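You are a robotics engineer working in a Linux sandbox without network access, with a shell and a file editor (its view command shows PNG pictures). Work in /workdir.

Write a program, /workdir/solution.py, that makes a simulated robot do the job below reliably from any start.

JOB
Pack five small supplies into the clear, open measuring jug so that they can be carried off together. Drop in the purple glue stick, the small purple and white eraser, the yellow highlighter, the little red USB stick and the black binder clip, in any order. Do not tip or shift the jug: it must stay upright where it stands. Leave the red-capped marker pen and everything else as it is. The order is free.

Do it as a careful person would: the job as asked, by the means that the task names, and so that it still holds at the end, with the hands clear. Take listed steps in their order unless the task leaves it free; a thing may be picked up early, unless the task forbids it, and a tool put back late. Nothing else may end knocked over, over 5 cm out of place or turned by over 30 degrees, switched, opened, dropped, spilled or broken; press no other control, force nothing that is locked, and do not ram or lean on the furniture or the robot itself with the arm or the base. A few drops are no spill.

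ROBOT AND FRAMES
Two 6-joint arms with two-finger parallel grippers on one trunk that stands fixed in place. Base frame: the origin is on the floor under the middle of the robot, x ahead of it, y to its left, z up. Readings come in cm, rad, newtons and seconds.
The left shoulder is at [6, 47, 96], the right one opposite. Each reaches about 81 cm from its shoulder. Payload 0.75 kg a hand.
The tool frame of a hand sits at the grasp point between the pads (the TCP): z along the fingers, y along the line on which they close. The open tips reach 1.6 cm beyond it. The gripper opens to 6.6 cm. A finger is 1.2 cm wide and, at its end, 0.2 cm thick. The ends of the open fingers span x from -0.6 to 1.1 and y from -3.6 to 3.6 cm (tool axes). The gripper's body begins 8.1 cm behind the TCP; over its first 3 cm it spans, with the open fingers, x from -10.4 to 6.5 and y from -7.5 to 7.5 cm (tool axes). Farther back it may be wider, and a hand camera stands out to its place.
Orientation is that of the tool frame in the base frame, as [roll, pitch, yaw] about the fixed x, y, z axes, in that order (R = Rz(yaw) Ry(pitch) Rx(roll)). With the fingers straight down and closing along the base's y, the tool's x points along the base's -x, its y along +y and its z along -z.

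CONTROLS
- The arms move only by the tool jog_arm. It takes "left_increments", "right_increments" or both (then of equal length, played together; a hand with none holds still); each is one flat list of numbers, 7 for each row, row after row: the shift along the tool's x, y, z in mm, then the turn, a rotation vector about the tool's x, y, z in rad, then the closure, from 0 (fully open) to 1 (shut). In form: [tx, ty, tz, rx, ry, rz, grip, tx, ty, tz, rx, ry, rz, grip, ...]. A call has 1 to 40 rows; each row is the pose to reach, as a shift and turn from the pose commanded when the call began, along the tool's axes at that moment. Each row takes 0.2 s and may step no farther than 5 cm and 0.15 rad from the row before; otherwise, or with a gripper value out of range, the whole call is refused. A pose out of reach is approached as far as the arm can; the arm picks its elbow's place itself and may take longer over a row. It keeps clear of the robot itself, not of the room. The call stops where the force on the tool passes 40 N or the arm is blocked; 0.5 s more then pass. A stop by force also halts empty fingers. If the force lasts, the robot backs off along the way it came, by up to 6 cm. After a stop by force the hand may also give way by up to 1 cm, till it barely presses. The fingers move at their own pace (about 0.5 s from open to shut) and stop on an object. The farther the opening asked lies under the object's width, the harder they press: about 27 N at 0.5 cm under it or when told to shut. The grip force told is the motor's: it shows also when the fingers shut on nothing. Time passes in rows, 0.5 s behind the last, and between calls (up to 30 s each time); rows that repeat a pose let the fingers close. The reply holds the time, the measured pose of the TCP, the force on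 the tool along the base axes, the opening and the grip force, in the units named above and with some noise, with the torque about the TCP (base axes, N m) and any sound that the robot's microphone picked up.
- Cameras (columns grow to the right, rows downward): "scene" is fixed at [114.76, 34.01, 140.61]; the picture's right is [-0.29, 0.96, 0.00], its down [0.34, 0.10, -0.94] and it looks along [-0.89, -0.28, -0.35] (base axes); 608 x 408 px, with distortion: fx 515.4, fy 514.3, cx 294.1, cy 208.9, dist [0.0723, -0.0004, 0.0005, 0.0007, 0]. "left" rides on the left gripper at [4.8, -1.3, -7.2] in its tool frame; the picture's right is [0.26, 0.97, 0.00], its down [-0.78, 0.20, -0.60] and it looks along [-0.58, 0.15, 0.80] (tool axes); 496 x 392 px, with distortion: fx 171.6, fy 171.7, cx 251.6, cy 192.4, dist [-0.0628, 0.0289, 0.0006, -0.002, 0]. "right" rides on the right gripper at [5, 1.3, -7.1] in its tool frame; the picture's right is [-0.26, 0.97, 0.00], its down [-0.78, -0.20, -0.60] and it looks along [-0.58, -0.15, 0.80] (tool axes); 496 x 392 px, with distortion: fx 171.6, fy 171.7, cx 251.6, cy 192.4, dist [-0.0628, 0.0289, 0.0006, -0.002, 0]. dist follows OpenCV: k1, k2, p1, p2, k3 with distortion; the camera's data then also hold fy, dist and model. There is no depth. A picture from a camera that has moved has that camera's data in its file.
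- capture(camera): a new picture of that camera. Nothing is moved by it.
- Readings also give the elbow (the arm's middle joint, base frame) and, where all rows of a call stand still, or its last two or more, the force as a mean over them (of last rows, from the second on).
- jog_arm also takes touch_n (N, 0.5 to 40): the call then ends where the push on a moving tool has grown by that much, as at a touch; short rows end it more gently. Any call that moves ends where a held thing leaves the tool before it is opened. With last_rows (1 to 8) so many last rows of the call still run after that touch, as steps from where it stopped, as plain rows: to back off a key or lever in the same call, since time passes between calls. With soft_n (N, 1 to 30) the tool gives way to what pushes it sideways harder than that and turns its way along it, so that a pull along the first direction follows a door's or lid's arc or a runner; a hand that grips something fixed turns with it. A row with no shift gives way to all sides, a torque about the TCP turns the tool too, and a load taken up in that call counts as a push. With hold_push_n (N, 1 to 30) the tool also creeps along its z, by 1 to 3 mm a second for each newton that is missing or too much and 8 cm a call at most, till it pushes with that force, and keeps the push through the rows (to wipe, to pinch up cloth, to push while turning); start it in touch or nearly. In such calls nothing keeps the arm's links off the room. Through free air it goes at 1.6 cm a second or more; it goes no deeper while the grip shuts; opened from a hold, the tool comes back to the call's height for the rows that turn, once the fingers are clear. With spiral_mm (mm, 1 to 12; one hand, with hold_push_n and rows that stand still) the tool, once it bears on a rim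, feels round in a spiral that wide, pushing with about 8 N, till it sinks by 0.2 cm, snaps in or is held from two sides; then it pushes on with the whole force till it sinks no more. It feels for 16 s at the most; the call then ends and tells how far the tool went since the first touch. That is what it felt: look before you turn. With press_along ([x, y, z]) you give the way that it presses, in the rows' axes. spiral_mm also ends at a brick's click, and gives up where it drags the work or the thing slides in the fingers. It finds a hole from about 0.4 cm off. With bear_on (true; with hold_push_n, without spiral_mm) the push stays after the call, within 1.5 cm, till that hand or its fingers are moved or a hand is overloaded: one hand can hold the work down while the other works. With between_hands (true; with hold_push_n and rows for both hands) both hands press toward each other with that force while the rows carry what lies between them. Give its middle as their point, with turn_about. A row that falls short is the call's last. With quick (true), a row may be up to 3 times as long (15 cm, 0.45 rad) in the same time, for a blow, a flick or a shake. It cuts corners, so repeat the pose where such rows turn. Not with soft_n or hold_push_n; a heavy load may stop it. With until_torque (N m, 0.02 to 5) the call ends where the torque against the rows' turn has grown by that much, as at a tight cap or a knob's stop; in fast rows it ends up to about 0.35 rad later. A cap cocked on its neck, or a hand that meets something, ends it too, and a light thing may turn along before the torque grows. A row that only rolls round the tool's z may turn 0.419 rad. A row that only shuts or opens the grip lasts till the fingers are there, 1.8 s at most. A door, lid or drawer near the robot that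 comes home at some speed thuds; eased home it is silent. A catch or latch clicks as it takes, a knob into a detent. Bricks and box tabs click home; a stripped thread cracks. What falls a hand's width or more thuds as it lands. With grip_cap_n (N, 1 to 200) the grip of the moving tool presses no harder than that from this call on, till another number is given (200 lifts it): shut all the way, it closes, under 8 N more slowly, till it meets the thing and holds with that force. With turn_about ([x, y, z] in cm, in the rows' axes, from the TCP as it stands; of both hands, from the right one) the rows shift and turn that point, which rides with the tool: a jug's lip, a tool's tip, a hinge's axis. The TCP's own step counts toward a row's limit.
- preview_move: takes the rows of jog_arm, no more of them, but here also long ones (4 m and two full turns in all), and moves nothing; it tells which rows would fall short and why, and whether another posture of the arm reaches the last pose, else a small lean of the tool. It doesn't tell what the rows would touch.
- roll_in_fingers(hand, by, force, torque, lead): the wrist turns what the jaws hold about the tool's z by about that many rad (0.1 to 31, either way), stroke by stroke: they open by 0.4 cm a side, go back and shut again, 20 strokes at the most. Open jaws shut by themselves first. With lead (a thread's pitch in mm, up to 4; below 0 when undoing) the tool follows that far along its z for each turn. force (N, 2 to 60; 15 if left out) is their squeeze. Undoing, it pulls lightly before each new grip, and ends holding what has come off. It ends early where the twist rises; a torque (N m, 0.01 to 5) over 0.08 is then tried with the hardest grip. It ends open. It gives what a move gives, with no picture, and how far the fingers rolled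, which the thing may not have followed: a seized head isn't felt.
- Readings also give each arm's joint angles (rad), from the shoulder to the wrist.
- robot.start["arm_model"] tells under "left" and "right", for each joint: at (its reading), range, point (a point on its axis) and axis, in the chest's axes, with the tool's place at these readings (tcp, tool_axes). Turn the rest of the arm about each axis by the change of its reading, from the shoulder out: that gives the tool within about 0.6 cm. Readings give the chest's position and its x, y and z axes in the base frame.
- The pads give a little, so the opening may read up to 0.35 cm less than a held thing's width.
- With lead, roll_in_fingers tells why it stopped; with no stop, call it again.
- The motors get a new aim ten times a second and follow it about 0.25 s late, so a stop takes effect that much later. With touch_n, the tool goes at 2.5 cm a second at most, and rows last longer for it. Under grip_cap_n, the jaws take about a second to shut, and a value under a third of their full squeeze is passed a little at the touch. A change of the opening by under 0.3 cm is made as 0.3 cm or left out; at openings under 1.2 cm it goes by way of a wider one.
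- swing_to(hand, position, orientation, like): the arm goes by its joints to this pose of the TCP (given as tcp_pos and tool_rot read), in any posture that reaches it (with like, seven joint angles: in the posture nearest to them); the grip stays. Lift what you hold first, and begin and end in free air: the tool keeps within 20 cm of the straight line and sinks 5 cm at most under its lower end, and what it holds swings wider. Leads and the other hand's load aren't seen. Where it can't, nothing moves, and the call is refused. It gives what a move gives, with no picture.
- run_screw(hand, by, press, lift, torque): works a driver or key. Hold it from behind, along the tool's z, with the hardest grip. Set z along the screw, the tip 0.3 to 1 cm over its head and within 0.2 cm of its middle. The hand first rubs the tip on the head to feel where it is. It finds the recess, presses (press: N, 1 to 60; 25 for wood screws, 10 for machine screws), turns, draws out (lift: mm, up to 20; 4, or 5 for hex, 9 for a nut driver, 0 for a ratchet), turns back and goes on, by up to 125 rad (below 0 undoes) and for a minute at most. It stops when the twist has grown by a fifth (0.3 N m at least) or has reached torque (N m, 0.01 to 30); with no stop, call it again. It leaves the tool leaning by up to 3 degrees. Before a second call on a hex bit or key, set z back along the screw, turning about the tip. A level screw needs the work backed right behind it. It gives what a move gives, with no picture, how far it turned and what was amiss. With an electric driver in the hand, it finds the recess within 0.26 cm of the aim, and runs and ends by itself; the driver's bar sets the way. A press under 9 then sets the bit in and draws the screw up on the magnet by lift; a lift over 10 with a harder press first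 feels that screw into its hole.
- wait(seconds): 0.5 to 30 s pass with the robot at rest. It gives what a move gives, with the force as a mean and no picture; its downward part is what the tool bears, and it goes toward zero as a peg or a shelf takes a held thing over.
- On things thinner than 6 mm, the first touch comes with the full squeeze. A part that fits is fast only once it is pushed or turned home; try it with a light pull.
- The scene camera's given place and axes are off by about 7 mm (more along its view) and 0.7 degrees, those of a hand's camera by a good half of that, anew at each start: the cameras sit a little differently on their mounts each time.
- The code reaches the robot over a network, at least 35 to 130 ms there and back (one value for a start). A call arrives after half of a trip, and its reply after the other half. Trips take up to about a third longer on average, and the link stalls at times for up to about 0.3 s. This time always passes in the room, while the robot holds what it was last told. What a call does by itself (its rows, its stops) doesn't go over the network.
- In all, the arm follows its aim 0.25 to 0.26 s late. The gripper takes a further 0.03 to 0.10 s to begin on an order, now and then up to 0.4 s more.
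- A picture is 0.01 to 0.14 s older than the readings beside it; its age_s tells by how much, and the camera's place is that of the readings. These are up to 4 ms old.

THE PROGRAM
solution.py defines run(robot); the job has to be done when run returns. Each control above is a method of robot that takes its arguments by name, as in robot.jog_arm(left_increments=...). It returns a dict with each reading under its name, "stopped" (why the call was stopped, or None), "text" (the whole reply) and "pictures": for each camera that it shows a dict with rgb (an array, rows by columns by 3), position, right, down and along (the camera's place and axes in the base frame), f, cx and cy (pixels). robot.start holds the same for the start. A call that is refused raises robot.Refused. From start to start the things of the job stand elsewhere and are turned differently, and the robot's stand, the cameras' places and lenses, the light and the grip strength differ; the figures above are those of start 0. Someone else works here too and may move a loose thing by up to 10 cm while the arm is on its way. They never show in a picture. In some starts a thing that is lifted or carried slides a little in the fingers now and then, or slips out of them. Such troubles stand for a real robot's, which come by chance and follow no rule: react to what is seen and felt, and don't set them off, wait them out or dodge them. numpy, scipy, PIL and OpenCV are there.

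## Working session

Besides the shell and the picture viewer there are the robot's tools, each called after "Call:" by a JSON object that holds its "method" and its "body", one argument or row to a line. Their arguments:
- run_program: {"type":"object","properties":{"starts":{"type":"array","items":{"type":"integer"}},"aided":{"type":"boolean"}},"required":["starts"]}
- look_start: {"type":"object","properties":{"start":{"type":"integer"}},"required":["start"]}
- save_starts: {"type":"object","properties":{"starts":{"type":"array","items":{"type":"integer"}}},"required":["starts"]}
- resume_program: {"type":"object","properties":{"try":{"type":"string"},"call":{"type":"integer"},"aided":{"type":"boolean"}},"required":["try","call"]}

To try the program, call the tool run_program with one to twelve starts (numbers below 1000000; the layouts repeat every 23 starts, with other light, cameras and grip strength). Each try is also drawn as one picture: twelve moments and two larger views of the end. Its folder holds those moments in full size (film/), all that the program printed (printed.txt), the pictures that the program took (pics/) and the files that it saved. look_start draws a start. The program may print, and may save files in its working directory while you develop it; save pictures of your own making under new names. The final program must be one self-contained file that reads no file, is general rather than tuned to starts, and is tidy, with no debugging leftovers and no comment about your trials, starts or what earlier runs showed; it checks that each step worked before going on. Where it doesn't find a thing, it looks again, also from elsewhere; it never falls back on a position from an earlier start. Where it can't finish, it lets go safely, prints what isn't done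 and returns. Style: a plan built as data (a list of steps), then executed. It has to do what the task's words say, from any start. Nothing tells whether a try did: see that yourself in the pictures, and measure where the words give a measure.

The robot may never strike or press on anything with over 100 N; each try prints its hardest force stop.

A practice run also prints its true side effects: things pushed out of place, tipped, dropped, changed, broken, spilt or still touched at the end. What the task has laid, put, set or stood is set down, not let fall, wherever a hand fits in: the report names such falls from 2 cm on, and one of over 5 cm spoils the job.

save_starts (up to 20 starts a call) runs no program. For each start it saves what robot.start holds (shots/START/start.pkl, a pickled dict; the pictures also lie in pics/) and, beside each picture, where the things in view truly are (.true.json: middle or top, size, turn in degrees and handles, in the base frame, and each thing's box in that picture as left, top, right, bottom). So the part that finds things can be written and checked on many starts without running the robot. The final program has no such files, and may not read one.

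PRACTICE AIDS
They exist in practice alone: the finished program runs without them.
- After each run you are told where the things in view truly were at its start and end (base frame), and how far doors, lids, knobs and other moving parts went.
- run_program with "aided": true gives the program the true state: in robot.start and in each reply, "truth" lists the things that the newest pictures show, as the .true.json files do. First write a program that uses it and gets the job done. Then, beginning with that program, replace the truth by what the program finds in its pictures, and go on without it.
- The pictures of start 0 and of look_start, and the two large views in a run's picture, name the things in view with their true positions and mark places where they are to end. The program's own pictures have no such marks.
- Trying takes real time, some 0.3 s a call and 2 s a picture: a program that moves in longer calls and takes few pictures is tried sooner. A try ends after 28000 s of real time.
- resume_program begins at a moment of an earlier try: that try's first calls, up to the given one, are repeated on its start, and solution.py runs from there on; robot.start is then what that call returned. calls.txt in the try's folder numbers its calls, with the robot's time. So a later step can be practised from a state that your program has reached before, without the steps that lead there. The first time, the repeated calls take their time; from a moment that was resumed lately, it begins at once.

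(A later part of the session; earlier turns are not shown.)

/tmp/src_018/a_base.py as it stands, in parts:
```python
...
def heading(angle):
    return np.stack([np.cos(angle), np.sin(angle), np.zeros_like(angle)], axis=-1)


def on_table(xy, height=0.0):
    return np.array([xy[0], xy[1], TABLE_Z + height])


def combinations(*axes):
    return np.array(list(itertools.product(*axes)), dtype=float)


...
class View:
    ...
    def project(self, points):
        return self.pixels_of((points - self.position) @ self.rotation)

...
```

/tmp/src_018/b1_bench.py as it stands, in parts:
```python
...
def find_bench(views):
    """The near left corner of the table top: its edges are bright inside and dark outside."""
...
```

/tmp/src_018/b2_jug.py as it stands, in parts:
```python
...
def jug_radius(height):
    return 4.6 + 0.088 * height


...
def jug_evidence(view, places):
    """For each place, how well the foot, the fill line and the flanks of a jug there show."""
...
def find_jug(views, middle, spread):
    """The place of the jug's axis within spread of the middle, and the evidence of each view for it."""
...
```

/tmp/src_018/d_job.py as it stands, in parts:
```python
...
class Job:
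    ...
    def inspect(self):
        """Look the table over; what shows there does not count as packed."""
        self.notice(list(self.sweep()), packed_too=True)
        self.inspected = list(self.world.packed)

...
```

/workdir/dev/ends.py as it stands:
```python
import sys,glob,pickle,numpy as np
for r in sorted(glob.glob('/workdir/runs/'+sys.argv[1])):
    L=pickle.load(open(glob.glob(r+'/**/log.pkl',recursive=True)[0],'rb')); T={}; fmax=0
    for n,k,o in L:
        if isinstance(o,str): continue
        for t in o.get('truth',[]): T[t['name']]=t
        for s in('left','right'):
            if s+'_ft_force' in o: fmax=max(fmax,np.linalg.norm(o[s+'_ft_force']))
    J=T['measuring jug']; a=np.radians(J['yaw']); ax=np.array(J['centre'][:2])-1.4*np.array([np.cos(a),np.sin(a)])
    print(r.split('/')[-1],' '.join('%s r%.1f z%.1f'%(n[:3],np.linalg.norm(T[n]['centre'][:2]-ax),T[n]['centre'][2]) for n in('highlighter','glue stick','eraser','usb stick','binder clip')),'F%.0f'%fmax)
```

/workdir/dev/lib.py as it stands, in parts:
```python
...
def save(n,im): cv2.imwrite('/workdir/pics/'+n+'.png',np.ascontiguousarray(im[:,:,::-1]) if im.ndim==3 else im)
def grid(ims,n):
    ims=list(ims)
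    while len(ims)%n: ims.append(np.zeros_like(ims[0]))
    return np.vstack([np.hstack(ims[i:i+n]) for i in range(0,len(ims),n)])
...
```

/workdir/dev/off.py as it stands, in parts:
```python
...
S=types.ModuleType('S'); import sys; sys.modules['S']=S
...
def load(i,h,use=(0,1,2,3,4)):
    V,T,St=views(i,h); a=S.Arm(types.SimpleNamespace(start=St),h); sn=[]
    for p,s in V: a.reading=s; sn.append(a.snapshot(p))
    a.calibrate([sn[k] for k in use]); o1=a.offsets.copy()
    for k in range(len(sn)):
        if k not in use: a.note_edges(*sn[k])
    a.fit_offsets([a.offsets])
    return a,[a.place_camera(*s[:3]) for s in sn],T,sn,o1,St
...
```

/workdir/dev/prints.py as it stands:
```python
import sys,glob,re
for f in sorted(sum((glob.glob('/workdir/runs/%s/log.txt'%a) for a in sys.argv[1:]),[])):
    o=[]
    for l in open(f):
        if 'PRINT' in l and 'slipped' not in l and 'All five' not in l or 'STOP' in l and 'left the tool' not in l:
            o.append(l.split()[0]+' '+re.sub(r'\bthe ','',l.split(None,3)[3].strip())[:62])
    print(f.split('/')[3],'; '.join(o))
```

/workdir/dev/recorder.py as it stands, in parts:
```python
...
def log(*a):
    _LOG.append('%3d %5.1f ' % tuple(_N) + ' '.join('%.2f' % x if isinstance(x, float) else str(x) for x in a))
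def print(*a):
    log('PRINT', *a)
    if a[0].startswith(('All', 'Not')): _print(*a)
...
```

Call:
{"method": "run_program", "body": {
  "starts": [16,35,36,37,38,39,40,41,42,43,44,45],
  "aided": true
}}

```text
start 16: the program ran to its end; ended at 315 s after 215 calls; force stops 0; side effects: none; picture: runs/019_start16/film.png
truly, at the start (base frame, cm): glue stick middle [49.6, 11.7, 89.8], turned -70.0 degrees; measuring jug middle [29.6, 1.4, 92.2], turned 88.0 degrees; eraser middle [39.4, 17.8, 85.6], turned 65.0 degrees; highlighter middle [46.6, -24.4, 85.8], turned -71.0 degrees; usb stick middle [43.1, -13.3, 85.4], turned -81.0 degrees; binder clip middle [28.3, -36.8, 85.8], turned -22.0 degrees; marker pen middle [39.0, 27.0, 85.9], turned 0.0 degrees; ink pad middle [61.0, 48.0, 85.8], turned -90.0 degrees; blank ballpoint pen middle [59.9, -17.4, 86.2], turned -90.0 degrees; blank ballpoint pen middle [59.9, -14.6, 86.2], turned 90.0 degrees; blank ballpoint pen middle [59.9, -11.4, 86.2], turned -90.0 degrees; blank ballpoint pen middle [59.9, -8.6, 86.2], turned 90.0 degrees; pen tray middle [60.5, -10.0, 85.5], turned -90.0 degrees
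truly, at the end (base frame, cm): glue stick middle [29.9, 0.0, 88.6], turned -151.0 degrees; measuring jug middle [29.7, 1.3, 92.2], turned 88.0 degrees; highlighter middle [28.0, 0.2, 90.3], turned -92.0 degrees; binder clip middle [33.0, -0.5, 90.2], turned 11.0 degrees; marker pen middle [39.0, 27.0, 85.9], turned 0.0 degrees; ink pad middle [61.0, 48.0, 85.8], turned -90.0 degrees; index card middle [58.0, 30.0, 85.1], turned -86.0 degrees
truly, parts that move: pen case lid turns from 0 (shut) to 100 (open) degrees: -0 at the start, -0 to -0 on the way, -0 at the end; pen case lid turns from 0 (shut) to 100 (open) degrees: -0 at the start, -0 to -0 on the way, -0 at the end; pen case lid turns from 0 (shut) to 100 (open) degrees: -0 at the start, -0 to -0 on the way, -0 at the end; emergency stop slides from 0 (shut) to 8 (open) mm: 0 at the start, 0 to 0 on the way, 0 at the end; main switch turns from 0 (shut) to 90 (open) degrees: 90 at the start, 90 to 90 on the way, 90 at the end; pen button slides from 0 (shut) to 5 (open) mm: -0 at the start, -0 to -0 on the way, -0 at the end
All five supplies are in the jug.
setbacks 1 cpu 22

start 35: the program ran to its end; ended at 264 s after 175 calls; force stops 0; side effects: none; picture: runs/019_start35/film.png
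truly, at the start (base frame, cm): glue stick middle [60.1, 8.9, 89.8], turned -151.0 degrees; measuring jug middle [43.4, 2.0, 92.2], turned -102.0 degrees; eraser middle [42.0, 24.2, 85.6], turned -134.0 degrees; highlighter middle [55.1, -16.6, 85.8], turned -4.0 degrees; usb stick middle [38.7, -17.2, 85.4], turned 78.0 degrees; binder clip middle [44.3, -16.2, 85.8], turned 152.0 degrees; marker pen middle [49.0, 32.0, 85.9], turned 0.0 degrees
truly, at the end (base frame, cm): glue stick middle [43.9, 2.3, 91.5], turned -133.0 degrees; measuring jug middle [43.4, 2.0, 92.2], turned -102.0 degrees; eraser middle [41.5, 4.7, 88.4], turned 174.0 degrees; highlighter middle [43.8, 3.7, 89.9], turned -125.0 degrees; usb stick middle [40.5, 4.9, 89.8], turned -118.0 degrees; binder clip middle [40.7, 3.8, 91.8], turned 165.0 degrees; marker pen middle [49.0, 32.0, 85.9], turned 0.0 degrees
truly, parts that move: pen case lid turns from 0 (shut) to 100 (open) degrees: -0 at the start, -0 to -0 on the way, -0 at the end; pen case lid turns from 0 (shut) to 100 (open) degrees: -0 at the start, -0 to -0 on the way, -0 at the end; pen case lid turns from 0 (shut) to 100 (open) degrees: -0 at the start, -0 to -0 on the way, -0 at the end; main switch turns from 0 (shut) to 90 (open) degrees: 90 at the start, 90 to 90 on the way, 90 at the end
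All five supplies are in the jug.
setbacks 0 cpu 16

start 36: the program ran to its end; ended at 301 s after 198 calls; force stops 0; side effects: none; picture: runs/019_start36/film.png
truly, at the start (base frame, cm): glue stick middle [59.2, 10.1, 89.8], turned -47.0 degrees; measuring jug middle [42.1, 3.1, 92.2], turned 3.0 degrees; eraser middle [43.8, 18.5, 85.6], turned 76.0 degrees; highlighter middle [60.3, -25.5, 85.8], turned 8.0 degrees; usb stick middle [52.7, -10.6, 85.4], turned 147.0 degrees; binder clip middle [41.8, -34.3, 85.8], turned 10.0 degrees; marker pen middle [49.0, 32.0, 85.9], turned 0.0 degrees
truly, at the end (base frame, cm): glue stick middle [41.1, 1.8, 91.6], turned -66.0 degrees; measuring jug middle [42.0, 3.1, 92.2], turned 3.0 degrees; highlighter middle [40.9, 3.0, 90.0], turned -129.0 degrees; binder clip middle [41.1, 5.1, 87.9], turned -61.0 degrees; marker pen middle [49.0, 32.0, 85.9], turned 0.0 degrees
truly, parts that move: pen case lid turns from 0 (shut) to 100 (open) degrees: -0 at the start, -0 to -0 on the way, -0 at the end; pen button slides from 0 (shut) to 5 (open) mm: -0 at the start, -0 to -0 on the way, -0 at the end; pen case lid turns from 0 (shut) to 100 (open) degrees: -0 at the start, -0 to -0 on the way, -0 at the end; pen case lid turns from 0 (shut) to 100 (open) degrees: -0 at the start, -0 to -0 on the way, -0 at the end; emergency stop slides from 0 (shut) to 8 (open) mm: 0 at the start, 0 to 0 on the way, 0 at the end
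All five supplies are in the jug.
setbacks 2 cpu 17

start 37: the program ran to its end; ended at 382 s after 250 calls; force stops 0; side effects: none; picture: runs/019_start37/film.png
truly, at the start (base frame, cm): glue stick middle [47.9, 19.6, 89.8], turned -117.0 degrees; measuring jug middle [39.0, 3.5, 92.2], turned -90.0 degrees; eraser middle [38.6, 16.8, 85.6], turned 82.0 degrees; highlighter middle [35.8, -19.0, 85.8], turned 14.0 degrees; usb stick middle [39.0, -9.1, 85.4], turned -147.0 degrees; binder clip middle [32.3, -32.5, 85.8], turned -178.0 degrees; marker pen middle [39.0, 32.0, 85.9], turned 0.0 degrees; ink pad middle [61.0, 53.0, 85.8], turned -90.0 degrees; index card middle [58.0, 35.0, 85.1], turned -86.0 degrees
truly, at the end (base frame, cm): glue stick middle [39.5, 4.3, 91.5], turned -140.0 degrees; measuring jug middle [39.0, 3.5, 92.2], turned -90.0 degrees; eraser middle [36.5, 7.4, 88.5], turned 135.0 degrees; highlighter middle [38.7, 5.5, 89.9], turned -119.0 degrees; marker pen middle [39.0, 32.0, 85.9], turned 0.0 degrees; index card middle [58.0, 35.0, 85.1], turned -86.0 degrees; ink pad middle [61.0, 53.0, 85.8], turned -90.0 degrees
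truly, parts that move: pen case lid turns from 0 (shut) to 100 (open) degrees: -0 at the start, -0 to -0 on the way, -0 at the end; pen case lid turns from 0 (shut) to 100 (open) degrees: -0 at the start, -0 to -0 on the way, -0 at the end; pen case lid turns from 0 (shut) to 100 (open) degrees: -0 at the start, -0 to -0 on the way, -0 at the end; pen button slides from 0 (shut) to 5 (open) mm: -0 at the start, -0 to -0 on the way, -0 at the end; emergency stop slides from 0 (shut) to 8 (open) mm: 0 at the start, 0 to 0 on the way, 0 at the end; main switch turns from 0 (shut) to 90 (open) degrees: 90 at the start, 90 to 90 on the way, 90 at the end
All five supplies are in the jug.
setbacks 2 cpu 32

start 38: the program ran to its end; ended at 265 s after 171 calls; force stops 0; side effects: none; picture: runs/019_start38/film.png
truly, at the start (base frame, cm): glue stick middle [40.3, 19.7, 89.8], turned 102.0 degrees; measuring jug middle [41.8, 3.3, 92.2], turned -72.0 degrees; eraser middle [32.8, 27.3, 85.6], turned 38.0 degrees; highlighter middle [54.6, -5.6, 85.8], turned 96.0 degrees; usb stick middle [35.5, -12.5, 85.4], turned 16.0 degrees; binder clip middle [46.4, -28.8, 85.8], turned 65.0 degrees; marker pen middle [44.0, 32.0, 85.9], turned 0.0 degrees
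truly, at the end (base frame, cm): glue stick middle [41.2, 3.2, 91.3], turned 85.0 degrees; measuring jug middle [41.8, 3.3, 92.2], turned -72.0 degrees; highlighter middle [42.1, 4.7, 90.1], turned -112.0 degrees; usb stick middle [38.2, 6.3, 88.5], turned -125.0 degrees; marker pen middle [44.0, 32.0, 85.9], turned 0.0 degrees
truly, parts that move: pen case lid turns from 0 (shut) to 100 (open) degrees: -0 at the start, -0 to -0 on the way, -0 at the end; pen case lid turns from 0 (shut) to 100 (open) degrees: -0 at the start, -0 to -0 on the way, -0 at the end; pen case lid turns from 0 (shut) to 100 (open) degrees: -0 at the start, -0 to -0 on the way, -0 at the end; pen button slides from 0 (shut) to 5 (open) mm: -0 at the start, -0 to -0 on the way, -0 at the end; main switch turns from 0 (shut) to 90 (open) degrees: 90 at the start, 90 to 90 on the way, 90 at the end
All five supplies are in the jug.
setbacks 3 cpu 24

start 39: the program ran to its end; ended at 342 s after 235 calls; force stops 0; side effects: none; picture: runs/019_start39/film.png
truly, at the start (base frame, cm): glue stick middle [49.6, 11.7, 89.8], turned -70.0 degrees; measuring jug middle [29.6, 1.4, 92.2], turned 88.0 degrees; eraser middle [39.4, 17.8, 85.6], turned 64.0 degrees; highlighter middle [46.6, -24.4, 85.8], turned -71.0 degrees; usb stick middle [43.1, -13.3, 85.4], turned -81.0 degrees; binder clip middle [28.3, -36.8, 85.8], turned -22.0 degrees; marker pen middle [39.0, 27.0, 85.9], turned 0.0 degrees; ink pad middle [61.0, 48.0, 85.8], turned -90.0 degrees
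truly, at the end (base frame, cm): glue stick middle [28.5, -2.0, 89.8], turned -92.0 degrees; measuring jug middle [29.6, 1.3, 92.2], turned 88.0 degrees; highlighter middle [30.6, -0.1, 90.1], turned -104.0 degrees; marker pen middle [39.0, 27.0, 85.9], turned 0.0 degrees; ink pad middle [61.0, 48.0, 85.8], turned -90.0 degrees; index card middle [58.0, 30.0, 85.1], turned -86.0 degrees
truly, parts that move: pen case lid turns from 0 (shut) to 100 (open) degrees: -0 at the start, -0 to -0 on the way, -0 at the end; pen case lid turns from 0 (shut) to 100 (open) degrees: -0 at the start, -0 to -0 on the way, -0 at the end; pen button slides from 0 (shut) to 5 (open) mm: -0 at the start, -0 to -0 on the way, -0 at the end; pen case lid turns from 0 (shut) to 100 (open) degrees: -0 at the start, -0 to -0 on the way, -0 at the end; main switch turns from 0 (shut) to 90 (open) degrees: 90 at the start, 90 to 90 on the way, 90 at the end
All five supplies are in the jug.
setbacks 3 cpu 38

start 40: the program ran to its end; ended at 285 s after 188 calls; force stops 0; side effects: none; picture: runs/019_start40/film.png
truly, at the start (base frame, cm): glue stick middle [55.1, 29.4, 89.8], turned -61.0 degrees; measuring jug middle [38.3, 4.9, 92.2], turned 121.0 degrees; eraser middle [33.4, 23.7, 85.6], turned -93.0 degrees; highlighter middle [48.5, -12.5, 85.8], turned -29.0 degrees; usb stick middle [38.1, -20.3, 85.4], turned -41.0 degrees; binder clip middle [47.6, -25.4, 85.8], turned -74.0 degrees
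truly, at the end (base frame, cm): glue stick middle [39.7, 3.6, 88.9], turned -78.0 degrees; measuring jug middle [38.3, 4.9, 92.2], turned 121.0 degrees; eraser middle [38.9, 0.8, 89.3], turned 170.0 degrees; highlighter middle [38.0, 4.4, 90.1], turned -114.0 degrees; usb stick middle [41.9, 2.7, 88.3], turned -168.0 degrees; binder clip middle [41.5, 4.0, 90.4], turned 99.0 degrees; marker pen middle [44.0, 32.0, 85.9], turned 0.0 degrees
truly, parts that move: pen case lid turns from 0 (shut) to 100 (open) degrees: -0 at the start, -0 to -0 on the way, -0 at the end; pen case lid turns from 0 (shut) to 100 (open) degrees: -0 at the start, -0 to -0 on the way, -0 at the end; pen case lid turns from 0 (shut) to 100 (open) degrees: -0 at the start, -0 to -0 on the way, -0 at the end; pen button slides from 0 (shut) to 5 (open) mm: -0 at the start, -0 to -0 on the way, -0 at the end; main switch turns from 0 (shut) to 90 (open) degrees: 90 at the start, 90 to 90 on the way, 90 at the end
All five supplies are in the jug.
setbacks 1 cpu 20

start 41: the program ran to its end; ended at 266 s after 174 calls; force stops 0; side effects: none; picture: runs/019_start41/film.png
truly, at the start (base frame, cm): glue stick middle [56.2, 12.4, 89.8], turned 58.0 degrees; measuring jug middle [38.5, -1.4, 92.2], turned -11.0 degrees; eraser middle [42.0, 17.2, 85.6], turned -124.0 degrees; highlighter middle [50.0, -30.7, 85.8], turned -16.0 degrees; usb stick middle [40.9, -17.2, 85.4], turned -33.0 degrees; binder clip middle [31.8, -32.8, 85.8], turned 0.0 degrees; marker pen middle [44.0, 27.0, 85.9], turned 0.0 degrees
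truly, at the end (base frame, cm): glue stick middle [37.9, -2.8, 91.6], turned 84.0 degrees; measuring jug middle [38.5, -1.4, 92.2], turned -11.0 degrees; highlighter middle [37.8, -1.2, 90.0], turned -114.0 degrees; marker pen middle [44.0, 27.0, 85.9], turned 0.0 degrees
truly, parts that move: pen case lid turns from 0 (shut) to 100 (open) degrees: -0 at the start, -0 to -0 on the way, -0 at the end; pen case lid turns from 0 (shut) to 100 (open) degrees: -0 at the start, -0 to -0 on the way, -0 at the end; pen case lid turns from 0 (shut) to 100 (open) degrees: -0 at the start, -0 to -0 on the way, -0 at the end; emergency stop slides from 0 (shut) to 8 (open) mm: 0 at the start, 0 to 0 on the way, 0 at the end; pen button slides from 0 (shut) to 5 (open) mm: -0 at the start, -0 to -0 on the way, -0 at the end; main switch turns from 0 (shut) to 90 (open) degrees: 90 at the start, 90 to 90 on the way, 90 at the end
All five supplies are in the jug.
setbacks 0 cpu 18

start 42: the program ran to its end; ended at 263 s after 179 calls; force stops 0; side effects: none; picture: runs/019_start42/film.png
truly, at the start (base frame, cm): glue stick middle [35.6, 6.4, 89.8], turned -125.0 degrees; measuring jug middle [37.2, -5.9, 92.2], turned -82.0 degrees; eraser middle [42.5, 12.0, 85.6], turned 54.0 degrees; highlighter middle [49.1, -16.8, 85.8], turned -82.0 degrees; usb stick middle [33.0, -29.3, 85.4], turned -100.0 degrees; binder clip middle [50.4, -37.6, 85.8], turned -95.0 degrees; marker pen middle [44.0, 22.0, 85.9], turned 0.0 degrees
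truly, at the end (base frame, cm): glue stick middle [36.5, -3.5, 89.1], turned 179.0 degrees; measuring jug middle [37.2, -5.9, 92.2], turned -82.0 degrees; eraser middle [35.8, -7.1, 89.3], turned -26.0 degrees; highlighter middle [37.7, -5.0, 90.1], turned 38.0 degrees; usb stick middle [34.9, -4.3, 89.9], turned -22.0 degrees; marker pen middle [44.0, 22.0, 85.9], turned 0.0 degrees
truly, parts that move: pen case lid turns from 0 (shut) to 100 (open) degrees: -0 at the start, -0 to -0 on the way, -0 at the end; pen case lid turns from 0 (shut) to 100 (open) degrees: -0 at the start, -0 to -0 on the way, -0 at the end; pen case lid turns from 0 (shut) to 100 (open) degrees: -0 at the start, -0 to -0 on the way, -0 at the end; pen button slides from 0 (shut) to 5 (open) mm: -0 at the start, -0 to -0 on the way, -0 at the end; main switch turns from 0 (shut) to 90 (open) degrees: 90 at the start, 90 to 90 on the way, 90 at the end
All five supplies are in the jug.
setbacks 0 cpu 16

start 43: the program ran to its end; ended at 266 s after 174 calls; force stops 0; side effects: none; picture: runs/019_start43/film.png
truly, at the start (base frame, cm): glue stick middle [47.3, 19.3, 89.8], turned -166.0 degrees; measuring jug middle [33.6, 0.7, 92.2], turned 97.0 degrees; eraser middle [30.0, 18.3, 85.6], turned 172.0 degrees; highlighter middle [40.4, -20.2, 85.8], turned -10.0 degrees; usb stick middle [30.3, -25.9, 85.4], turned 119.0 degrees; binder clip middle [37.5, -30.1, 85.8], turned 31.0 degrees; marker pen middle [39.0, 27.0, 85.9], turned 0.0 degrees; ink pad middle [61.0, 48.0, 85.8], turned -90.0 degrees; blank ballpoint pen middle [59.9, -17.4, 86.2], turned -90.0 degrees; blank ballpoint pen middle [59.9, -14.6, 86.2], turned 90.0 degrees; blank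 ballpoint pen middle [59.9, -11.4, 86.2], turned -90.0 degrees
truly, at the end (base frame, cm): glue stick middle [33.1, -0.2, 89.0], turned 148.0 degrees; measuring jug middle [33.6, 0.6, 92.2], turned 97.0 degrees; eraser middle [30.5, -1.1, 88.5], turned -83.0 degrees; highlighter middle [34.8, -1.1, 90.1], turned -119.0 degrees; usb stick middle [33.8, -1.5, 90.7], turned -112.0 degrees; marker pen middle [39.0, 27.0, 85.9], turned 0.0 degrees; ink pad middle [61.0, 48.0, 85.8], turned -90.0 degrees; index card middle [58.0, 30.0, 85.1], turned -86.0 degrees
truly, parts that move: pen case lid turns from 0 (shut) to 100 (open) degrees: -0 at the start, -0 to -0 on the way, -0 at the end; pen case lid turns from 0 (shut) to 100 (open) degrees: -0 at the start, -0 to -0 on the way, -0 at the end; pen case lid turns from 0 (shut) to 100 (open) degrees: -0 at the start, -0 to -0 on the way, -0 at the end; emergency stop slides from 0 (shut) to 8 (open) mm: 0 at the start, 0 to 0 on the way, 0 at the end; pen button slides from 0 (shut) to 5 (open) mm: -0 at the start, -0 to -0 on the way, -0 at the end; main switch turns from 0 (shut) to 90 (open) degrees: 90 at the start, 90 to 90 on the way, 90 at the end
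All five supplies are in the jug.
setbacks 0 cpu 19

start 44: the program ran to its end; ended at 326 s after 208 calls; force stops 0; side effects: none; picture: runs/019_start44/film.png
truly, at the start (base frame, cm): glue stick middle [53.2, 16.7, 89.8], turned -3.0 degrees; measuring jug middle [50.4, -2.9, 92.2], turned 171.0 degrees; eraser middle [39.5, 15.5, 85.6], turned 60.0 degrees; highlighter middle [54.6, -32.0, 85.8], turned -141.0 degrees; usb stick middle [52.9, -15.1, 85.4], turned 137.0 degrees; binder clip middle [51.1, -42.6, 85.8], turned 45.0 degrees; marker pen middle [49.0, 22.0, 85.9], turned 0.0 degrees
truly, at the end (base frame, cm): glue stick middle [50.5, -3.4, 91.6], turned -24.0 degrees; measuring jug middle [50.4, -3.0, 92.2], turned 171.0 degrees; highlighter middle [52.0, -3.0, 90.0], turned 38.0 degrees; binder clip middle [53.5, -6.2, 89.8], turned 123.0 degrees; marker pen middle [49.0, 22.0, 85.9], turned 0.0 degrees
truly, parts that move: pen case lid turns from 0 (shut) to 100 (open) degrees: -0 at the start, -0 to -0 on the way, -0 at the end; pen case lid turns from 0 (shut) to 100 (open) degrees: -0 at the start, -0 to -0 on the way, -0 at the end; pen case lid turns from 0 (shut) to 100 (open) degrees: -0 at the start, -0 to -0 on the way, -0 at the end; pen button slides from 0 (shut) to 5 (open) mm: -0 at the start, -0 to -0 on the way, -0 at the end
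All five supplies are in the jug.
setbacks 1 cpu 22

start 45: the program ran to its end; ended at 257 s after 176 calls; force stops 0; side effects: none; picture: runs/019_start45/film.png
truly, at the start (base frame, cm): glue stick middle [43.1, 17.8, 89.8], turned 100.0 degrees; measuring jug middle [42.0, 0.0, 92.2], turned -114.0 degrees; eraser middle [32.7, 16.9, 85.6], turned 140.0 degrees; highlighter middle [45.7, -22.1, 85.8], turned 179.0 degrees; usb stick middle [43.3, -15.8, 85.4], turned 179.0 degrees; binder clip middle [49.6, -31.1, 85.8], turned -176.0 degrees; marker pen middle [44.0, 27.0, 85.9], turned 0.0 degrees
truly, at the end (base frame, cm): glue stick middle [43.2, 1.1, 88.8], turned 140.0 degrees; measuring jug middle [42.0, 0.0, 92.2], turned -114.0 degrees; eraser middle [41.7, -1.2, 89.4], turned 159.0 degrees; highlighter middle [41.9, 2.6, 89.9], turned 50.0 degrees; usb stick middle [41.4, -0.4, 91.3], turned -122.0 degrees; binder clip middle [46.0, 0.5, 88.1], turned -139.0 degrees; marker pen middle [44.0, 27.0, 85.9], turned 0.0 degrees
truly, parts that move: pen case lid turns from 0 (shut) to 100 (open) degrees: -0 at the start, -0 to -0 on the way, -0 at the end; pen case lid turns from 0 (shut) to 100 (open) degrees: -0 at the start, -0 to -0 on the way, -0 at the end; pen case lid turns from 0 (shut) to 100 (open) degrees: -0 at the start, -0 to -0 on the way, -0 at the end; top drawer unit drawer slides from 0 (shut) to 455 (open) mm: 0 at the start, 0 to 0 on the way, 0 at the end; emergency stop slides from 0 (shut) to 8 (open) mm: 0 at the start, 0 to 0 on the way, 0 at the end; start button slides from 0 (shut) to 5 (open) mm: -0 at the start, -0 to -0 on the way, -0 at the end; main switch turns from 0 (shut)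 to 90 (open) degrees: 90 at the start, 90 to 90 on the way, 90 at the end
All five supplies are in the jug.
setbacks 0 cpu 17
```

```bash
cd /workdir/dev && cp /tmp/final_018.py /workdir/solution.py; python prints.py '019*'; python ends.py '019*'; for n in 16 39; do grep -v "truth\|saw" /workdir/runs/019_start$n/log.txt | cut -c1-150 | grep -v "fused\|aim"; done; sed -n 150,172p /workdir/runs/018_start16/calls.txt | tr '\n' ';'
```

```text
019_start16 160 close_in: binder clip is not where it was
019_start35 
019_start36 87 grip: fingers did not get eraser; 120 hover: hand has no room at USB stick
019_start37 79 hover: eraser does not show well where it was; 95 lift: stopped in row 6 (left hand): held thing left tool; comm
019_start38 29 choose_grasp: no hand can get at highlighter; 31 choose_grasp: no hand can get at highlighter; 33 choose_grasp: no hand can get at highlighter
019_start39 19 locate_bench: jug is not to be seen; 39 locate_bench: jug is not to be seen; 59 locate_bench: jug is not to be seen
019_start40 34 close_in: highlighter is not where it was
019_start41 
019_start42 
019_start43 
019_start44 81 close_in: eraser is not where it was
019_start45 
019_start16 hig r1.7 z90.3 glu r0.3 z88.6 era r2.5 z86.5 usb r3.0 z88.3 bin r3.4 z90.2 F35
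019_start35 hig r0.3 z89.9 glu r1.1 z91.5 era r2.6 z88.4 usb r3.5 z89.8 bin r3.0 z91.8 F29
019_start36 hig r0.3 z90.0 glu r1.3 z91.6 era r1.4 z86.0 usb r2.9 z86.9 bin r2.1 z87.9 F29
019_start37 hig r0.7 z89.9 glu r0.8 z91.5 era r3.5 z88.5 usb r1.6 z85.8 bin r3.0 z88.8 F31
019_start38 hig r0.7 z90.1 glu r1.4 z91.3 era r1.1 z86.0 usb r3.6 z88.5 bin r2.9 z88.2 F27
019_start39 hig r1.0 z90.1 glu r2.2 z89.8 era r1.9 z86.0 usb r2.3 z87.8 bin r2.1 z90.1 F33
019_start40 hig r1.2 z90.1 glu r0.7 z88.9 era r2.9 z89.3 usb r3.0 z88.3 bin r2.5 z90.4 F29
019_start41 hig r0.7 z90.0 glu r1.8 z91.6 era r2.5 z86.5 usb r1.7 z85.8 bin r1.2 z87.7 F23
019_start42 hig r0.8 z90.1 glu r1.1 z89.1 era r2.9 z89.3 usb r2.1 z89.9 bin r3.5 z87.9 F28
019_start43 hig r1.1 z90.1 glu r0.9 z89.0 era r3.3 z88.5 usb r0.7 z90.7 bin r3.8 z88.0 F27
019_start44 hig r0.3 z90.0 glu r1.3 z91.6 era r1.6 z86.5 usb r2.8 z85.8 bin r3.4 z89.8 F26
019_start45 hig r1.5 z89.9 glu r0.7 z88.8 era r2.6 z89.4 usb r2.0 z91.3 bin r3.5 z88.1 F28
 22  30.1 jug [29.  -0.4] [0.47] [29.  -0.4] [0.47]
 24  31.9 jug [27.6  0.5] [0.41] [29.2 -0.3] [0.47]
 27  38.8 jug [29.2  0.4] [0.35] [29.2  0.4] [0.35]
 29  40.6 jug [29.3  0.6] [0.49] [29.3  0.6] [0.49]
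 29  40.6 bench [24.8  57.71] handles [90.] ['eraser', 'glue stick', 'highlighter', 'USB stick', 'marker pen', 'binder clip']
 29  40.6 highlighter right [ 45.42 -21.5   86.85] [-16.41 -13.33 110.57] 4.40 (1.0, 0.0)
 36  55.4   touch 0.13 [4.4, 8.4, 19.5] False
 38  57.6   grip [ 0.06 -0.19  0.15] [-0.02 -0.11 -0.26] 1.44 3.10
 42  63.7 jug [29.2  0.4] [0.46] [29.2  0.4] [0.46]
 46  70.3   drop [ 29.74   1.6  101.5 ] [ 40.43 -19.76  63.96] [ 0.08  0.09 -0.11] 1.44 mid [ 0.44  0.84 12.72]
 51  77.4 jug [29.3  0.5] [0.35] [34.9  1.5] [0.46]
 53  78.9 jug [29.3  0.5] [0.35 0.5 ] [29.3  0.5] [0.35 0.5 ]
 53  78.9   in jug highlighter 700
 53  78.9 glue stick left [49.8  11.44 92.85] [-19.97 -22.38 -41.74] 5.20 (1.0, 0.0)
 64  98.5   grip [ 0.1   0.05 -0.09] [ 0.32 -0.2  -0.06] 2.30 0.10
 68 103.7 jug [29.2 -0.2] [0.52] [29.2 -0.2] [0.52]
 74 111.3   drop [ 29.7   -1.22 101.79] [-17.95  -8.83 -63.81] [ 0.1  -0.02 -0.09] 2.30 mid [ 0.22 -0.26 13.9 ]
 78 116.5 jug [29.2 -0.6] [0.5] [29.2 -0.6] [0.5]
 78 116.5   in jug glue stick 13
106 153.4 eraser left [39.21 17.7  86.6 ] [ 0.   -0.   64.74] 5.00 (1.0, 0.0)
114 168.3   touch 0.17 [4.5, -3.0, 19.0] False
116 170.5   grip [-0.12  0.17  0.21] [ 0.27  0.31 -0.21] 2.09 0.20
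121 179.2 jug [29.2 -0.3] [0.45] [29.2 -0.3] [0.45]
125 184.0   drop [29.11 -0.32 99.51] [-13.48  -6.59 -63.95] [ 0.04 -0.04 -0.81] 2.09 mid [ 0.12 -0.21 12.55]
129 188.6 jug [29.3 -0.7] [0.5] [29.3 -0.7] [0.5]
129 188.6   in jug eraser 221
129 188.6 USB stick right [ 42.81 -12.44  86.6 ] [  0.    -0.   100.03] 4.70 (1.0, 0.0)
139 207.0   touch 0.13 [7.8, 6.9, 18.3] False
141 209.2   grip [ 0.07 -0.04  0.16] [ 0.09  0.01 -0.48] 1.69 3.10
145 214.2 jug [29.7 -0.8] [0.36] [33.2  6.2] [0.42]
151 221.5   drop [29.39  0.77 99.6 ] [13.47 -6.6  63.91] [ 0.08 -0.11 -0.26] 1.69 mid [ 0.15  0.03 12.92]
155 226.0 jug [29.3  0.8] [0.45] [29.3  0.8] [0.45]
155 226.0   in jug USB stick 336
155 226.0 binder clip right [ 27.65 -37.87  86.6 ] [ 0.   -0.   71.42] 6.00 (1.0, 0.0)
160 233.4 PRINT close_in: the binder clip is not where it was
165 240.3 binder clip right [ 31.41 -42.76  86.6 ] [   0.    -0.  -101.8] 6.00 (1.0, 0.0)
173 253.9   touch -0.02 [-1.0, -1.4, 35.4] False
175 256.1   grip [-0.55 -0.1   0.45] [-0.3   1.66 -0.04] 3.10 -4.00
179 264.9 jug [29.1  0.6] [0.34] [27.8  3.4] [0.29]
183 269.9   drop [ 30.14   2.62 101.96] [ 22.48 -10.94  64.05] [-0.04  0.05 -0.69] 3.10 mid [ 0.13  0.4  14.19]
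187 274.6 jug [29.3  0.7] [0.48] [29.3  0.7] [0.48]
187 274.6   in jug binder clip 301
215 314.7 PRINT All five supplies are in the jug.
 19  21.5 PRINT locate_bench: the jug is not to be seen
 39  47.6 PRINT locate_bench: the jug is not to be seen
 59  74.5 PRINT locate_bench: the jug is not to be seen
 82 113.7 jug [28.95 -0.4 ] [0.57] [28.95 -0.4 ] [0.57]
 84 115.5 jug [28.15 -0.1 ] [0.37] [29.25 -0.6 ] [0.5]
 86 117.0 jug [29.15 -0.6 ] [0.47 0.53] [29.15 -0.6 ] [0.47 0.53]
 89 124.0 jug [29.15  0.4 ] [0.52] [29.15  0.4 ] [0.52]
 91 125.7 jug [29.25  0.3 ] [0.47] [29.25  0.3 ] [0.47]
 91 125.7 bench [24.85 57.46] handles [90.] ['eraser', 'glue stick', 'highlighter', 'USB stick', 'marker pen', 'binder clip']
 91 125.7 highlighter right [ 45.36 -22.21  87.08] [-14.   -19.8  111.12] 4.40 (1.0, 0.0)
 99 146.0   touch 0.10 [-0.6, 5.4, 19.8] False
101 148.3   grip [-0.09 -0.15  0.1 ] [-0.03  0.28  0.3 ] 1.46 0.70
105 155.3 jug [29.45 -0.1 ] [0.52] [29.45 -0.1 ] [0.52]
109 162.1   drop [ 29.59   1.1  101.04] [ 40.4  -19.83  63.85] [-0.1   0.08  0.06] 1.46 mid [ 0.27  0.85 12.88]
114 169.2 jug [28.05  0.1 ] [0.31] [36.35  2.1 ] [0.42]
116 170.7 jug [29.35 -0.  ] [0.22 0.47] [29.35 -0.  ] [0.22 0.47]
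116 170.7   in jug highlighter 835
116 170.7 glue stick left [49.71 11.34 92.85] [-18.77 -23.4  -38.74] 5.20 (1.0, 0.0)
125 188.3   grip [ 0.09 -0.21  0.11] [-0.52 -0.24 -0.07] 2.21 2.00
129 193.3 jug [29.05 -0.4 ] [0.44] [29.05 -0.4 ] [0.44]
134 200.7   drop [ 29.54  -1.62 101.95] [-18.    -8.72 -64.17] [-0.01  0.05 -0.2 ] 2.21 mid [ 0.09 -0.19 13.8 ]
138 206.2 jug [28.95 -2.  ] [0.32] [34.85 -2.4 ] [0.36]
138 206.2   in jug glue stick 646
138 206.2 eraser left [39.15 17.49 86.6 ] [ 0.   -0.   64.73] 5.00 (1.0, 0.0)
146 220.8   touch 0.19 [5.6, -3.0, 19.3] False
148 222.9   grip [-0.18  0.23  0.22] [0.46 0.58 0.38] 2.09 0.00
153 231.5 jug [29.15 -0.5 ] [0.33] [29.15 -0.5 ] [0.33]
157 236.6   drop [28.97 -0.24 99.53] [-13.49  -6.56 -64.07] [ 0.06 -0.09 -0.71] 2.09 mid [ 0.15 -0.27 12.65]
161 241.2 jug [29.15 -0.6 ] [0.43] [34.25 -2.4 ] [0.38]
161 241.2   in jug eraser 595
161 241.2 USB stick right [ 42.96 -13.55  86.6 ] [  0.    -0.   100.98] 4.70 (1.0, 0.0)
169 257.6   touch 0.14 [9.2, 8.0, 17.1] False
171 259.7   grip [-0.1  -0.03  0.15] [-0.2   0.16 -0.01] 1.68 1.90
175 264.6 jug [29.45 -0.1 ] [0.47] [29.45 -0.1 ] [0.47]
181 270.8   drop [29.55  0.5  99.61] [13.44 -6.67 63.61] [0.08 0.03 0.27] 1.68 mid [ 0.16  0.18 13.47]
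185 275.1 jug [29.35  0.7 ] [0.35] [37.85  3.7 ] [0.34]
185 275.1   in jug USB stick 487
185 275.1 binder clip right [ 27.67 -37.94  86.6 ] [ 0.   -0.   69.73] 6.00 (1.0, 0.0)
193 286.9   touch -0.01 [-5.5, -1.7, 32.0] False
195 289.0   grip [-0.52 -0.19  0.49] [-0.69  1.54  0.13] 3.10 -0.90
198 294.2 jug [29.35  0.1 ] [0.43] [29.35  0.1 ] [0.43]
203 299.3   drop [ 28.4   -1.91 102.17] [13.43 -6.68 63.56] [ 0.12  0.06 -0.12] 3.10 mid [ 0.21  0.24 16.43]
207 303.1 jug [29.45  0.7 ] [0.39] [36.75  2.6 ] [0.34]
207 303.1   in jug binder clip 63
235 342.1 PRINT All five supplies are in the jug.
150 232.6 s jog_arm;151 234.2 s jog_arm;152 236.6 s jog_arm;153 238.0 s jog_arm;154 238.1 s capture;155 242.9 s jog_arm;156 244.3 s jog_arm;157 245.7 s jog_arm;158 245.8 s capture;159 248.1 s jog_arm;160 248.2 s capture;161 249.9 s jog_arm;162 252.6 s jog_arm;163 253.4 s jog_arm;164 254.9 s jog_arm;165 256.8 s jog_arm;166 261.4 s jog_arm;167 264.4 s jog_arm;168 264.5 s capture;169 266.3 s jog_arm;170 267.4 s jog_arm;171 268.8 s jog_arm;172 270.1 s jog_arm;
```

```bash
cd /workdir/dev && cat replay.py pics.py jugerr.py; python pics.py 019_start39:1-19
```

```text
# replays the captures of runs with the present code: /tmp/rep/RUN.pkl = list of (call, side, view, truth, width, loaded)
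import sys,pickle,glob,os,types,numpy as np
from off import S
os.makedirs('/tmp/rep',exist_ok=True)
def replay(run):
    L=pickle.load(open('/workdir/runs/%s/log.pkl'%run,'rb')); rb=types.SimpleNamespace(start=L[0][2])
    arms={h:S.Arm(rb,h) for h in('left','right')}; snaps={h:[] for h in arms}; out=[]; T={}
    for i,(n,k,o) in enumerate(L):
        if isinstance(o,str): continue
        T={**T,**{t['name']:t for t in o.get('truth',[])}}
        for h,arm in arms.items():
            if n=='jog_arm' and h+'_increments' in k: arm.reading=o
            if n=='capture' and k['camera']==h:
                s=arm.snapshot(o['pictures'][h]); v=s[0]; v.call=i; v.T=T; v.width=arm.width; v.loaded=arm.reading[h+'_gripper_force']>5; v.tool=s[1:3]; v.shown={t['name'] for t in o.get('truth',[])}
                if len(snaps[h])<5:
                    snaps[h].append(s)
                    if len(snaps[h])==5: arm.calibrate(snaps[h])
                else:
                    arm.note_edges(*s); arm.fit_offsets([arm.offsets]); arm.place_camera(*s[:3]); v.pose=arm.pose; v.mount=arm.mount
                out.append(v)
    return out,arms
if __name__=='__main__':
    for f in sorted(sum((glob.glob('/workdir/runs/%s/log.pkl'%a) for a in sys.argv[1:]),[])):
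        run=f.split('/')[3]; V,arms=replay(run)
        for v in V: a=arms[v.camera]; v.axes=a.skeleton(*v.tool)[2]; v.off=a.offsets
        pickle.dump(V,open('/tmp/rep/%s.pkl'%run,'wb'))
from lib import *
import sys,glob
ims=[]
for arg in sys.argv[1:]:
    run,sel=arg.split(':'); L=pickle.load(open(glob.glob('/workdir/runs/%s/log.pkl'%run)[0],'rb'))
    for part in sel.split(','):
        a,b=(part.split('-')*2)[:2]
        for i in range(int(a),min(int(b)+1,len(L))):
            if L[i][0]=='capture':
                im=cv2.resize(np.array(list(L[i][2]['pictures'].values())[0]['rgb']),(496,392)); cv2.putText(im,'%s %d'%(run,i),(4,380),0,.7,(255,255,0),2); ims.append(im)
n=3 if len(ims)<=9 else 4 if len(ims)<=16 else 5
g=grid(ims,min(n,len(ims))); f=min(1,1500/g.shape[1]); save('z',cv2.resize(g,None,fx=f,fy=f,interpolation=cv2.INTER_AREA))
import sys,pickle,glob,numpy as np
from off import S
np.set_printoptions(precision=1,suppress=True,linewidth=200)
A=[]
for f in sorted(sum((glob.glob('/tmp/rep/%s.pkl'%a) for a in sys.argv[1:]),[])):
    V=pickle.load(open(f,'rb')); run=f[9:-4]; calls={int(l.split()[0]) for l in open('/workdir/runs/%s/log.txt'%run) if ' jug [' in l and 'truth' not in l}
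    for h in('left','right'):
        out=[]
        for v in V:
            if v.call not in calls or v.camera!=h: continue
            t=v.T['measuring jug']; j=(t['centre']-1.4*S.heading(np.radians(t['yaw'])))[:2]
            p,(e,)=S.find_jug([v],j,(1.5,1.5)); out.append('%s%+.1f,%+.1f/%d'%('L' if v.loaded else '',*(p-j),e*100)); A.append([v.loaded,np.linalg.norm(p-j),e])
        print(run[4:],h[0],*out)
A=np.array(A)
for l in(0,1): print(l,np.percentile(A[A[:,0]==l,1],[50,90,97,100]).round(2).tolist(),np.percentile(A[A[:,0]==l,2],[0,5,50]).round(2).tolist())
```

View /workdir/pics/z.png

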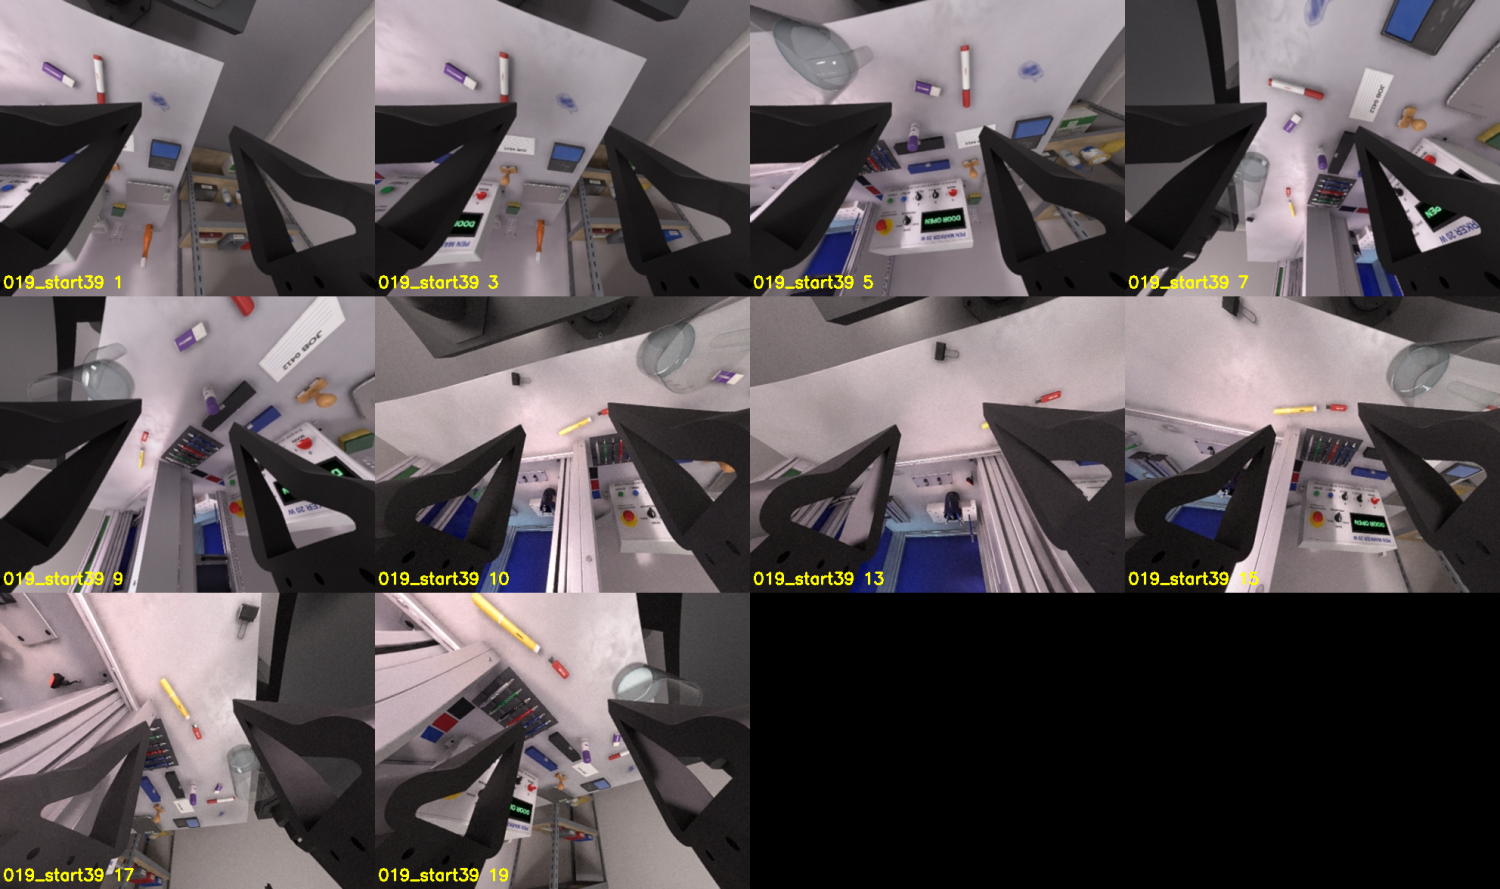

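```bash
cd /workdir/dev && ls /tmp/rep | wc -l; df -h /tmp /workdir | tail -2; (python replay.py '016*' & python replay.py '019*'; wait); ls /tmp/rep | tr '\n' ' '
cat > jugs.py <<'EOF'
# gather survey views and jug views
import pickle,glob,numpy as np
from off import S
D={}
for f in sorted(glob.glob('/tmp/rep/01[1-9]*.pkl')):
    V=pickle.load(open(f,'rb')); run=f[9:-4]; calls={int(l.split()[0]) for l in open('/workdir/runs/%s/log.txt'%run) if ' jug [' in l and 'truth' not in l}
    t=V[9].T['measuring jug']; j=(t['centre']-1.4*S.heading(np.radians(t['yaw'])))[:2]
    for v in V: v.rgb=np.ascontiguousarray(v.rgb)
    D[run]=dict(survey=V[:10],close=[v for v in V if v.call in calls],jug=j,yaw=t['yaw'],bench=S.find_bench(V[:10]))
pickle.dump(D,open('/tmp/jugs.pkl','wb'))
EOF
python jugs.py; ls -la /tmp/jugs.pkl
```

```text
38
/dev/vda        252G  9.9G   72G  13% /
/dev/vda        252G  9.9G   72G  13% /
008_start0.pkl 009_start1.pkl 009_start10.pkl 009_start11.pkl 009_start2.pkl 009_start3.pkl 009_start4.pkl 009_start5.pkl 009_start6.pkl 009_start7.pkl 009_start8.pkl 009_start9.pkl 010_start10.pkl 010_start11.pkl 010_start2.pkl 010_start3.pkl 010_start4.pkl 010_start5.pkl 010_start7.pkl 010_start8.pkl 011_start23.pkl 011_start24.pkl 011_start25.pkl 011_start26.pkl 011_start27.pkl 011_start28.pkl 011_start29.pkl 011_start30.pkl 011_start31.pkl 011_start32.pkl 011_start33.pkl 011_start5.pkl 012_start34.pkl 012_start46.pkl 012_start47.pkl 012_start48.pkl 012_start49.pkl 012_start50.pkl 016_start100.pkl 016_start78.pkl 016_start79.pkl 016_start80.pkl 016_start92.pkl 016_start93.pkl 016_start94.pkl 016_start95.pkl 016_start96.pkl 016_start97.pkl 016_start98.pkl 016_start99.pkl 019_start16.pkl 019_start35.pkl 019_start36.pkl 019_start37.pkl 019_start38.pkl 019_start39.pkl 019_start40.pkl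 019_start41.pkl 019_start42.pkl 019_start43.pkl 019_start44.pkl 019_start45.pkl -rw-r--r-- 1 agent agent 987624891 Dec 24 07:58 /tmp/jugs.pkl
```

```bash
cd /workdir/dev && free -g | head -2; cat > jugev.py <<'EOF'
import pickle,sys,inspect,numpy as np
from off import S
np.set_printoptions(precision=2,suppress=True,linewidth=200)
D=pickle.load(open('/tmp/jugs.pkl','rb')); A=[]; B=[]
nb='bench' in inspect.signature(S.jug_evidence).parameters
for run,d in D.items():
    j,b=d['jug'],d['bench']; ex=(b,) if nb else ()
    P=np.array([b[0]+13.5,0])+S.combinations(np.arange(-10.5,10.51,.5),np.arange(-25,25.01,.5))
    E=np.array([S.jug_evidence(v,*ex,P) for v in d['survey']]); sc=np.sqrt((np.maximum(E,0)**2).sum(0)); near=np.linalg.norm(P-j,axis=1)
    k=np.where(near<1.5,sc,0).argmax(); f=np.where(near>4,sc,0).argmax()
    B.append((sc[k]/sc[f],run,'depth %.1f'%(j[0]-b[0]),'%.2f'%sc[k],np.sort(E[:,k])[::-1][:4],'false %.2f'%sc[f],np.sort(E[:,f])[::-1][:3],P[f]-j))
    for v in d['close']:
        t=v.T['measuring jug']; j=(t['centre']-1.4*S.heading(np.radians(t['yaw'])))[:2]
        p,(e,)=S.find_jug([v],*ex,j,(1.5,1.5))
        P=np.array([b[0]+13.5,j[1]])+S.combinations(np.arange(-10.5,10.51,.5),np.arange(-12,12.01,.5)); P=P[np.linalg.norm(P-j,axis=1)>3]
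        A.append([v.loaded,j[0]-b[0],np.linalg.norm(p-j),e,e-S.jug_evidence(v,*ex,P).max()])
for r in sorted(B,key=lambda r:r[0])[:7]: print('%.2f'%r[0],*r[1:])
print('2nd best view true',np.sort([r[4][1] for r in B])[:6],'false',np.sort([r[6][1] for r in B])[-4:])
print('fused true',np.sort([float(r[3]) for r in B])[:6],'false',np.sort([float(r[5][6:]) for r in B])[-4:])
A=np.array(A)
for lo,hi in((0,6),(6,9),(9,30)):
  for l in(0,1):
    a=A[(A[:,0]==l)&(A[:,1]>lo)&(A[:,1]<hi)]; print(lo,hi,l,len(a),'err',np.percentile(a[:,2],[50,90,97,100]),'ev',np.percentile(a[:,3],[0,5,50]),'lead',np.percentile(a[:,4],[0,5,50]))
EOF
time python jugev.py
```

```text
               total        used        free      shared  buff/cache   available
Mem:               3           0           1           0           1           3
1.49 019_start39 depth 4.9 0.68 [0.34 0.31 0.26 0.23] false 0.45 [0.35 0.14 0.14] [11.12 17.  ]
1.53 019_start16 depth 4.7 0.74 [0.37 0.33 0.33 0.23] false 0.49 [0.45 0.13 0.09] [12.75 17.5 ]
1.57 011_start32 depth 13.3 0.87 [0.5  0.43 0.42 0.32] false 0.55 [0.55 0.09 0.03] [ 3.25 25.81]
1.71 016_start100 depth 10.3 1.12 [0.61 0.53 0.44 0.37] false 0.66 [0.34 0.31 0.3 ] [-1.31 -3.84]
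1.84 016_start92 depth 7.0 0.92 [0.47 0.42 0.4  0.35] false 0.50 [0.48 0.13 0.06] [-2.54 12.69]
1.85 016_start96 depth 10.7 0.96 [0.53 0.5  0.35 0.32] false 0.52 [0.4  0.27 0.14] [ 6.27 16.3 ]
1.86 011_start27 depth 10.7 1.02 [0.6  0.5  0.35 0.31] false 0.55 [0.36 0.34 0.15] [ 5.79 16.3 ]
2nd best view true [0.31 0.33 0.42 0.43 0.46 0.47] false [0.32 0.32 0.32 0.34]
fused true [0.68 0.74 0.87 0.88 0.92 0.93] false [0.57 0.59 0.59 0.66]
0 6 0 48 err [0.57 0.95 1.48 1.6 ] ev [0.27 0.35 0.52] lead [-0.19  0.02  0.21]
0 6 1 29 err [0.58 1.12 1.8  1.84] ev [0.32 0.33 0.46] lead [-0.08 -0.03  0.15]
6 9 0 80 err [0.54 1.07 1.38 1.53] ev [0.41 0.46 0.53] lead [0.05 0.08 0.22]
6 9 1 45 err [0.5  1.   1.13 1.25] ev [0.39 0.44 0.52] lead [0.07 0.11 0.21]
9 30 0 249 err [0.58 1.08 1.49 2.1 ] ev [0.38 0.45 0.54] lead [0.03 0.08 0.23]
9 30 1 142 err [0.51 1.1  1.48 1.94] ev [0.31 0.43 0.52] lead [-0.03  0.08  0.2 ]
real	1m6.849s
user	0m57.959s
sys	0m8.153s
```

```bash
cd /workdir/dev && cat > jugv.py <<'EOF'
from lib import *
import pickle,sys
from off import S
run=sys.argv[1]; V=pickle.load(open('/tmp/rep/%s.pkl'%run,'rb')); ims=[]
for v in V:
    if v.call not in map(int,sys.argv[2:]): continue
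    t=v.T['measuring jug']; j=(t['centre']-1.4*S.heading(np.radians(t['yaw'])))[:2]
    c=v.project(S.on_table(j,7)); im=cv2.resize(cv2.getRectSubPix(v.rgb,(160,160),tuple(map(float,c))),None,fx=3,fy=3,interpolation=cv2.INTER_CUBIC)
    for z in(0,3.3,14.5):
        for p in v.project(np.column_stack([j+S.jug_radius(z)*S.COMPASS,np.full(24,85+z)])): cv2.circle(im,tuple(((p-c+80)*3).astype(int).tolist()),1,(0,255,0),-1)
    cv2.putText(im,str(v.call),(4,20),0,.7,(255,255,0),2); ims.append(im)
save('z',grid(ims,3))
EOF
python jugv.py 019_start39 82 84 89 114 116 138 153 161 185
```

```text
(no output)
```

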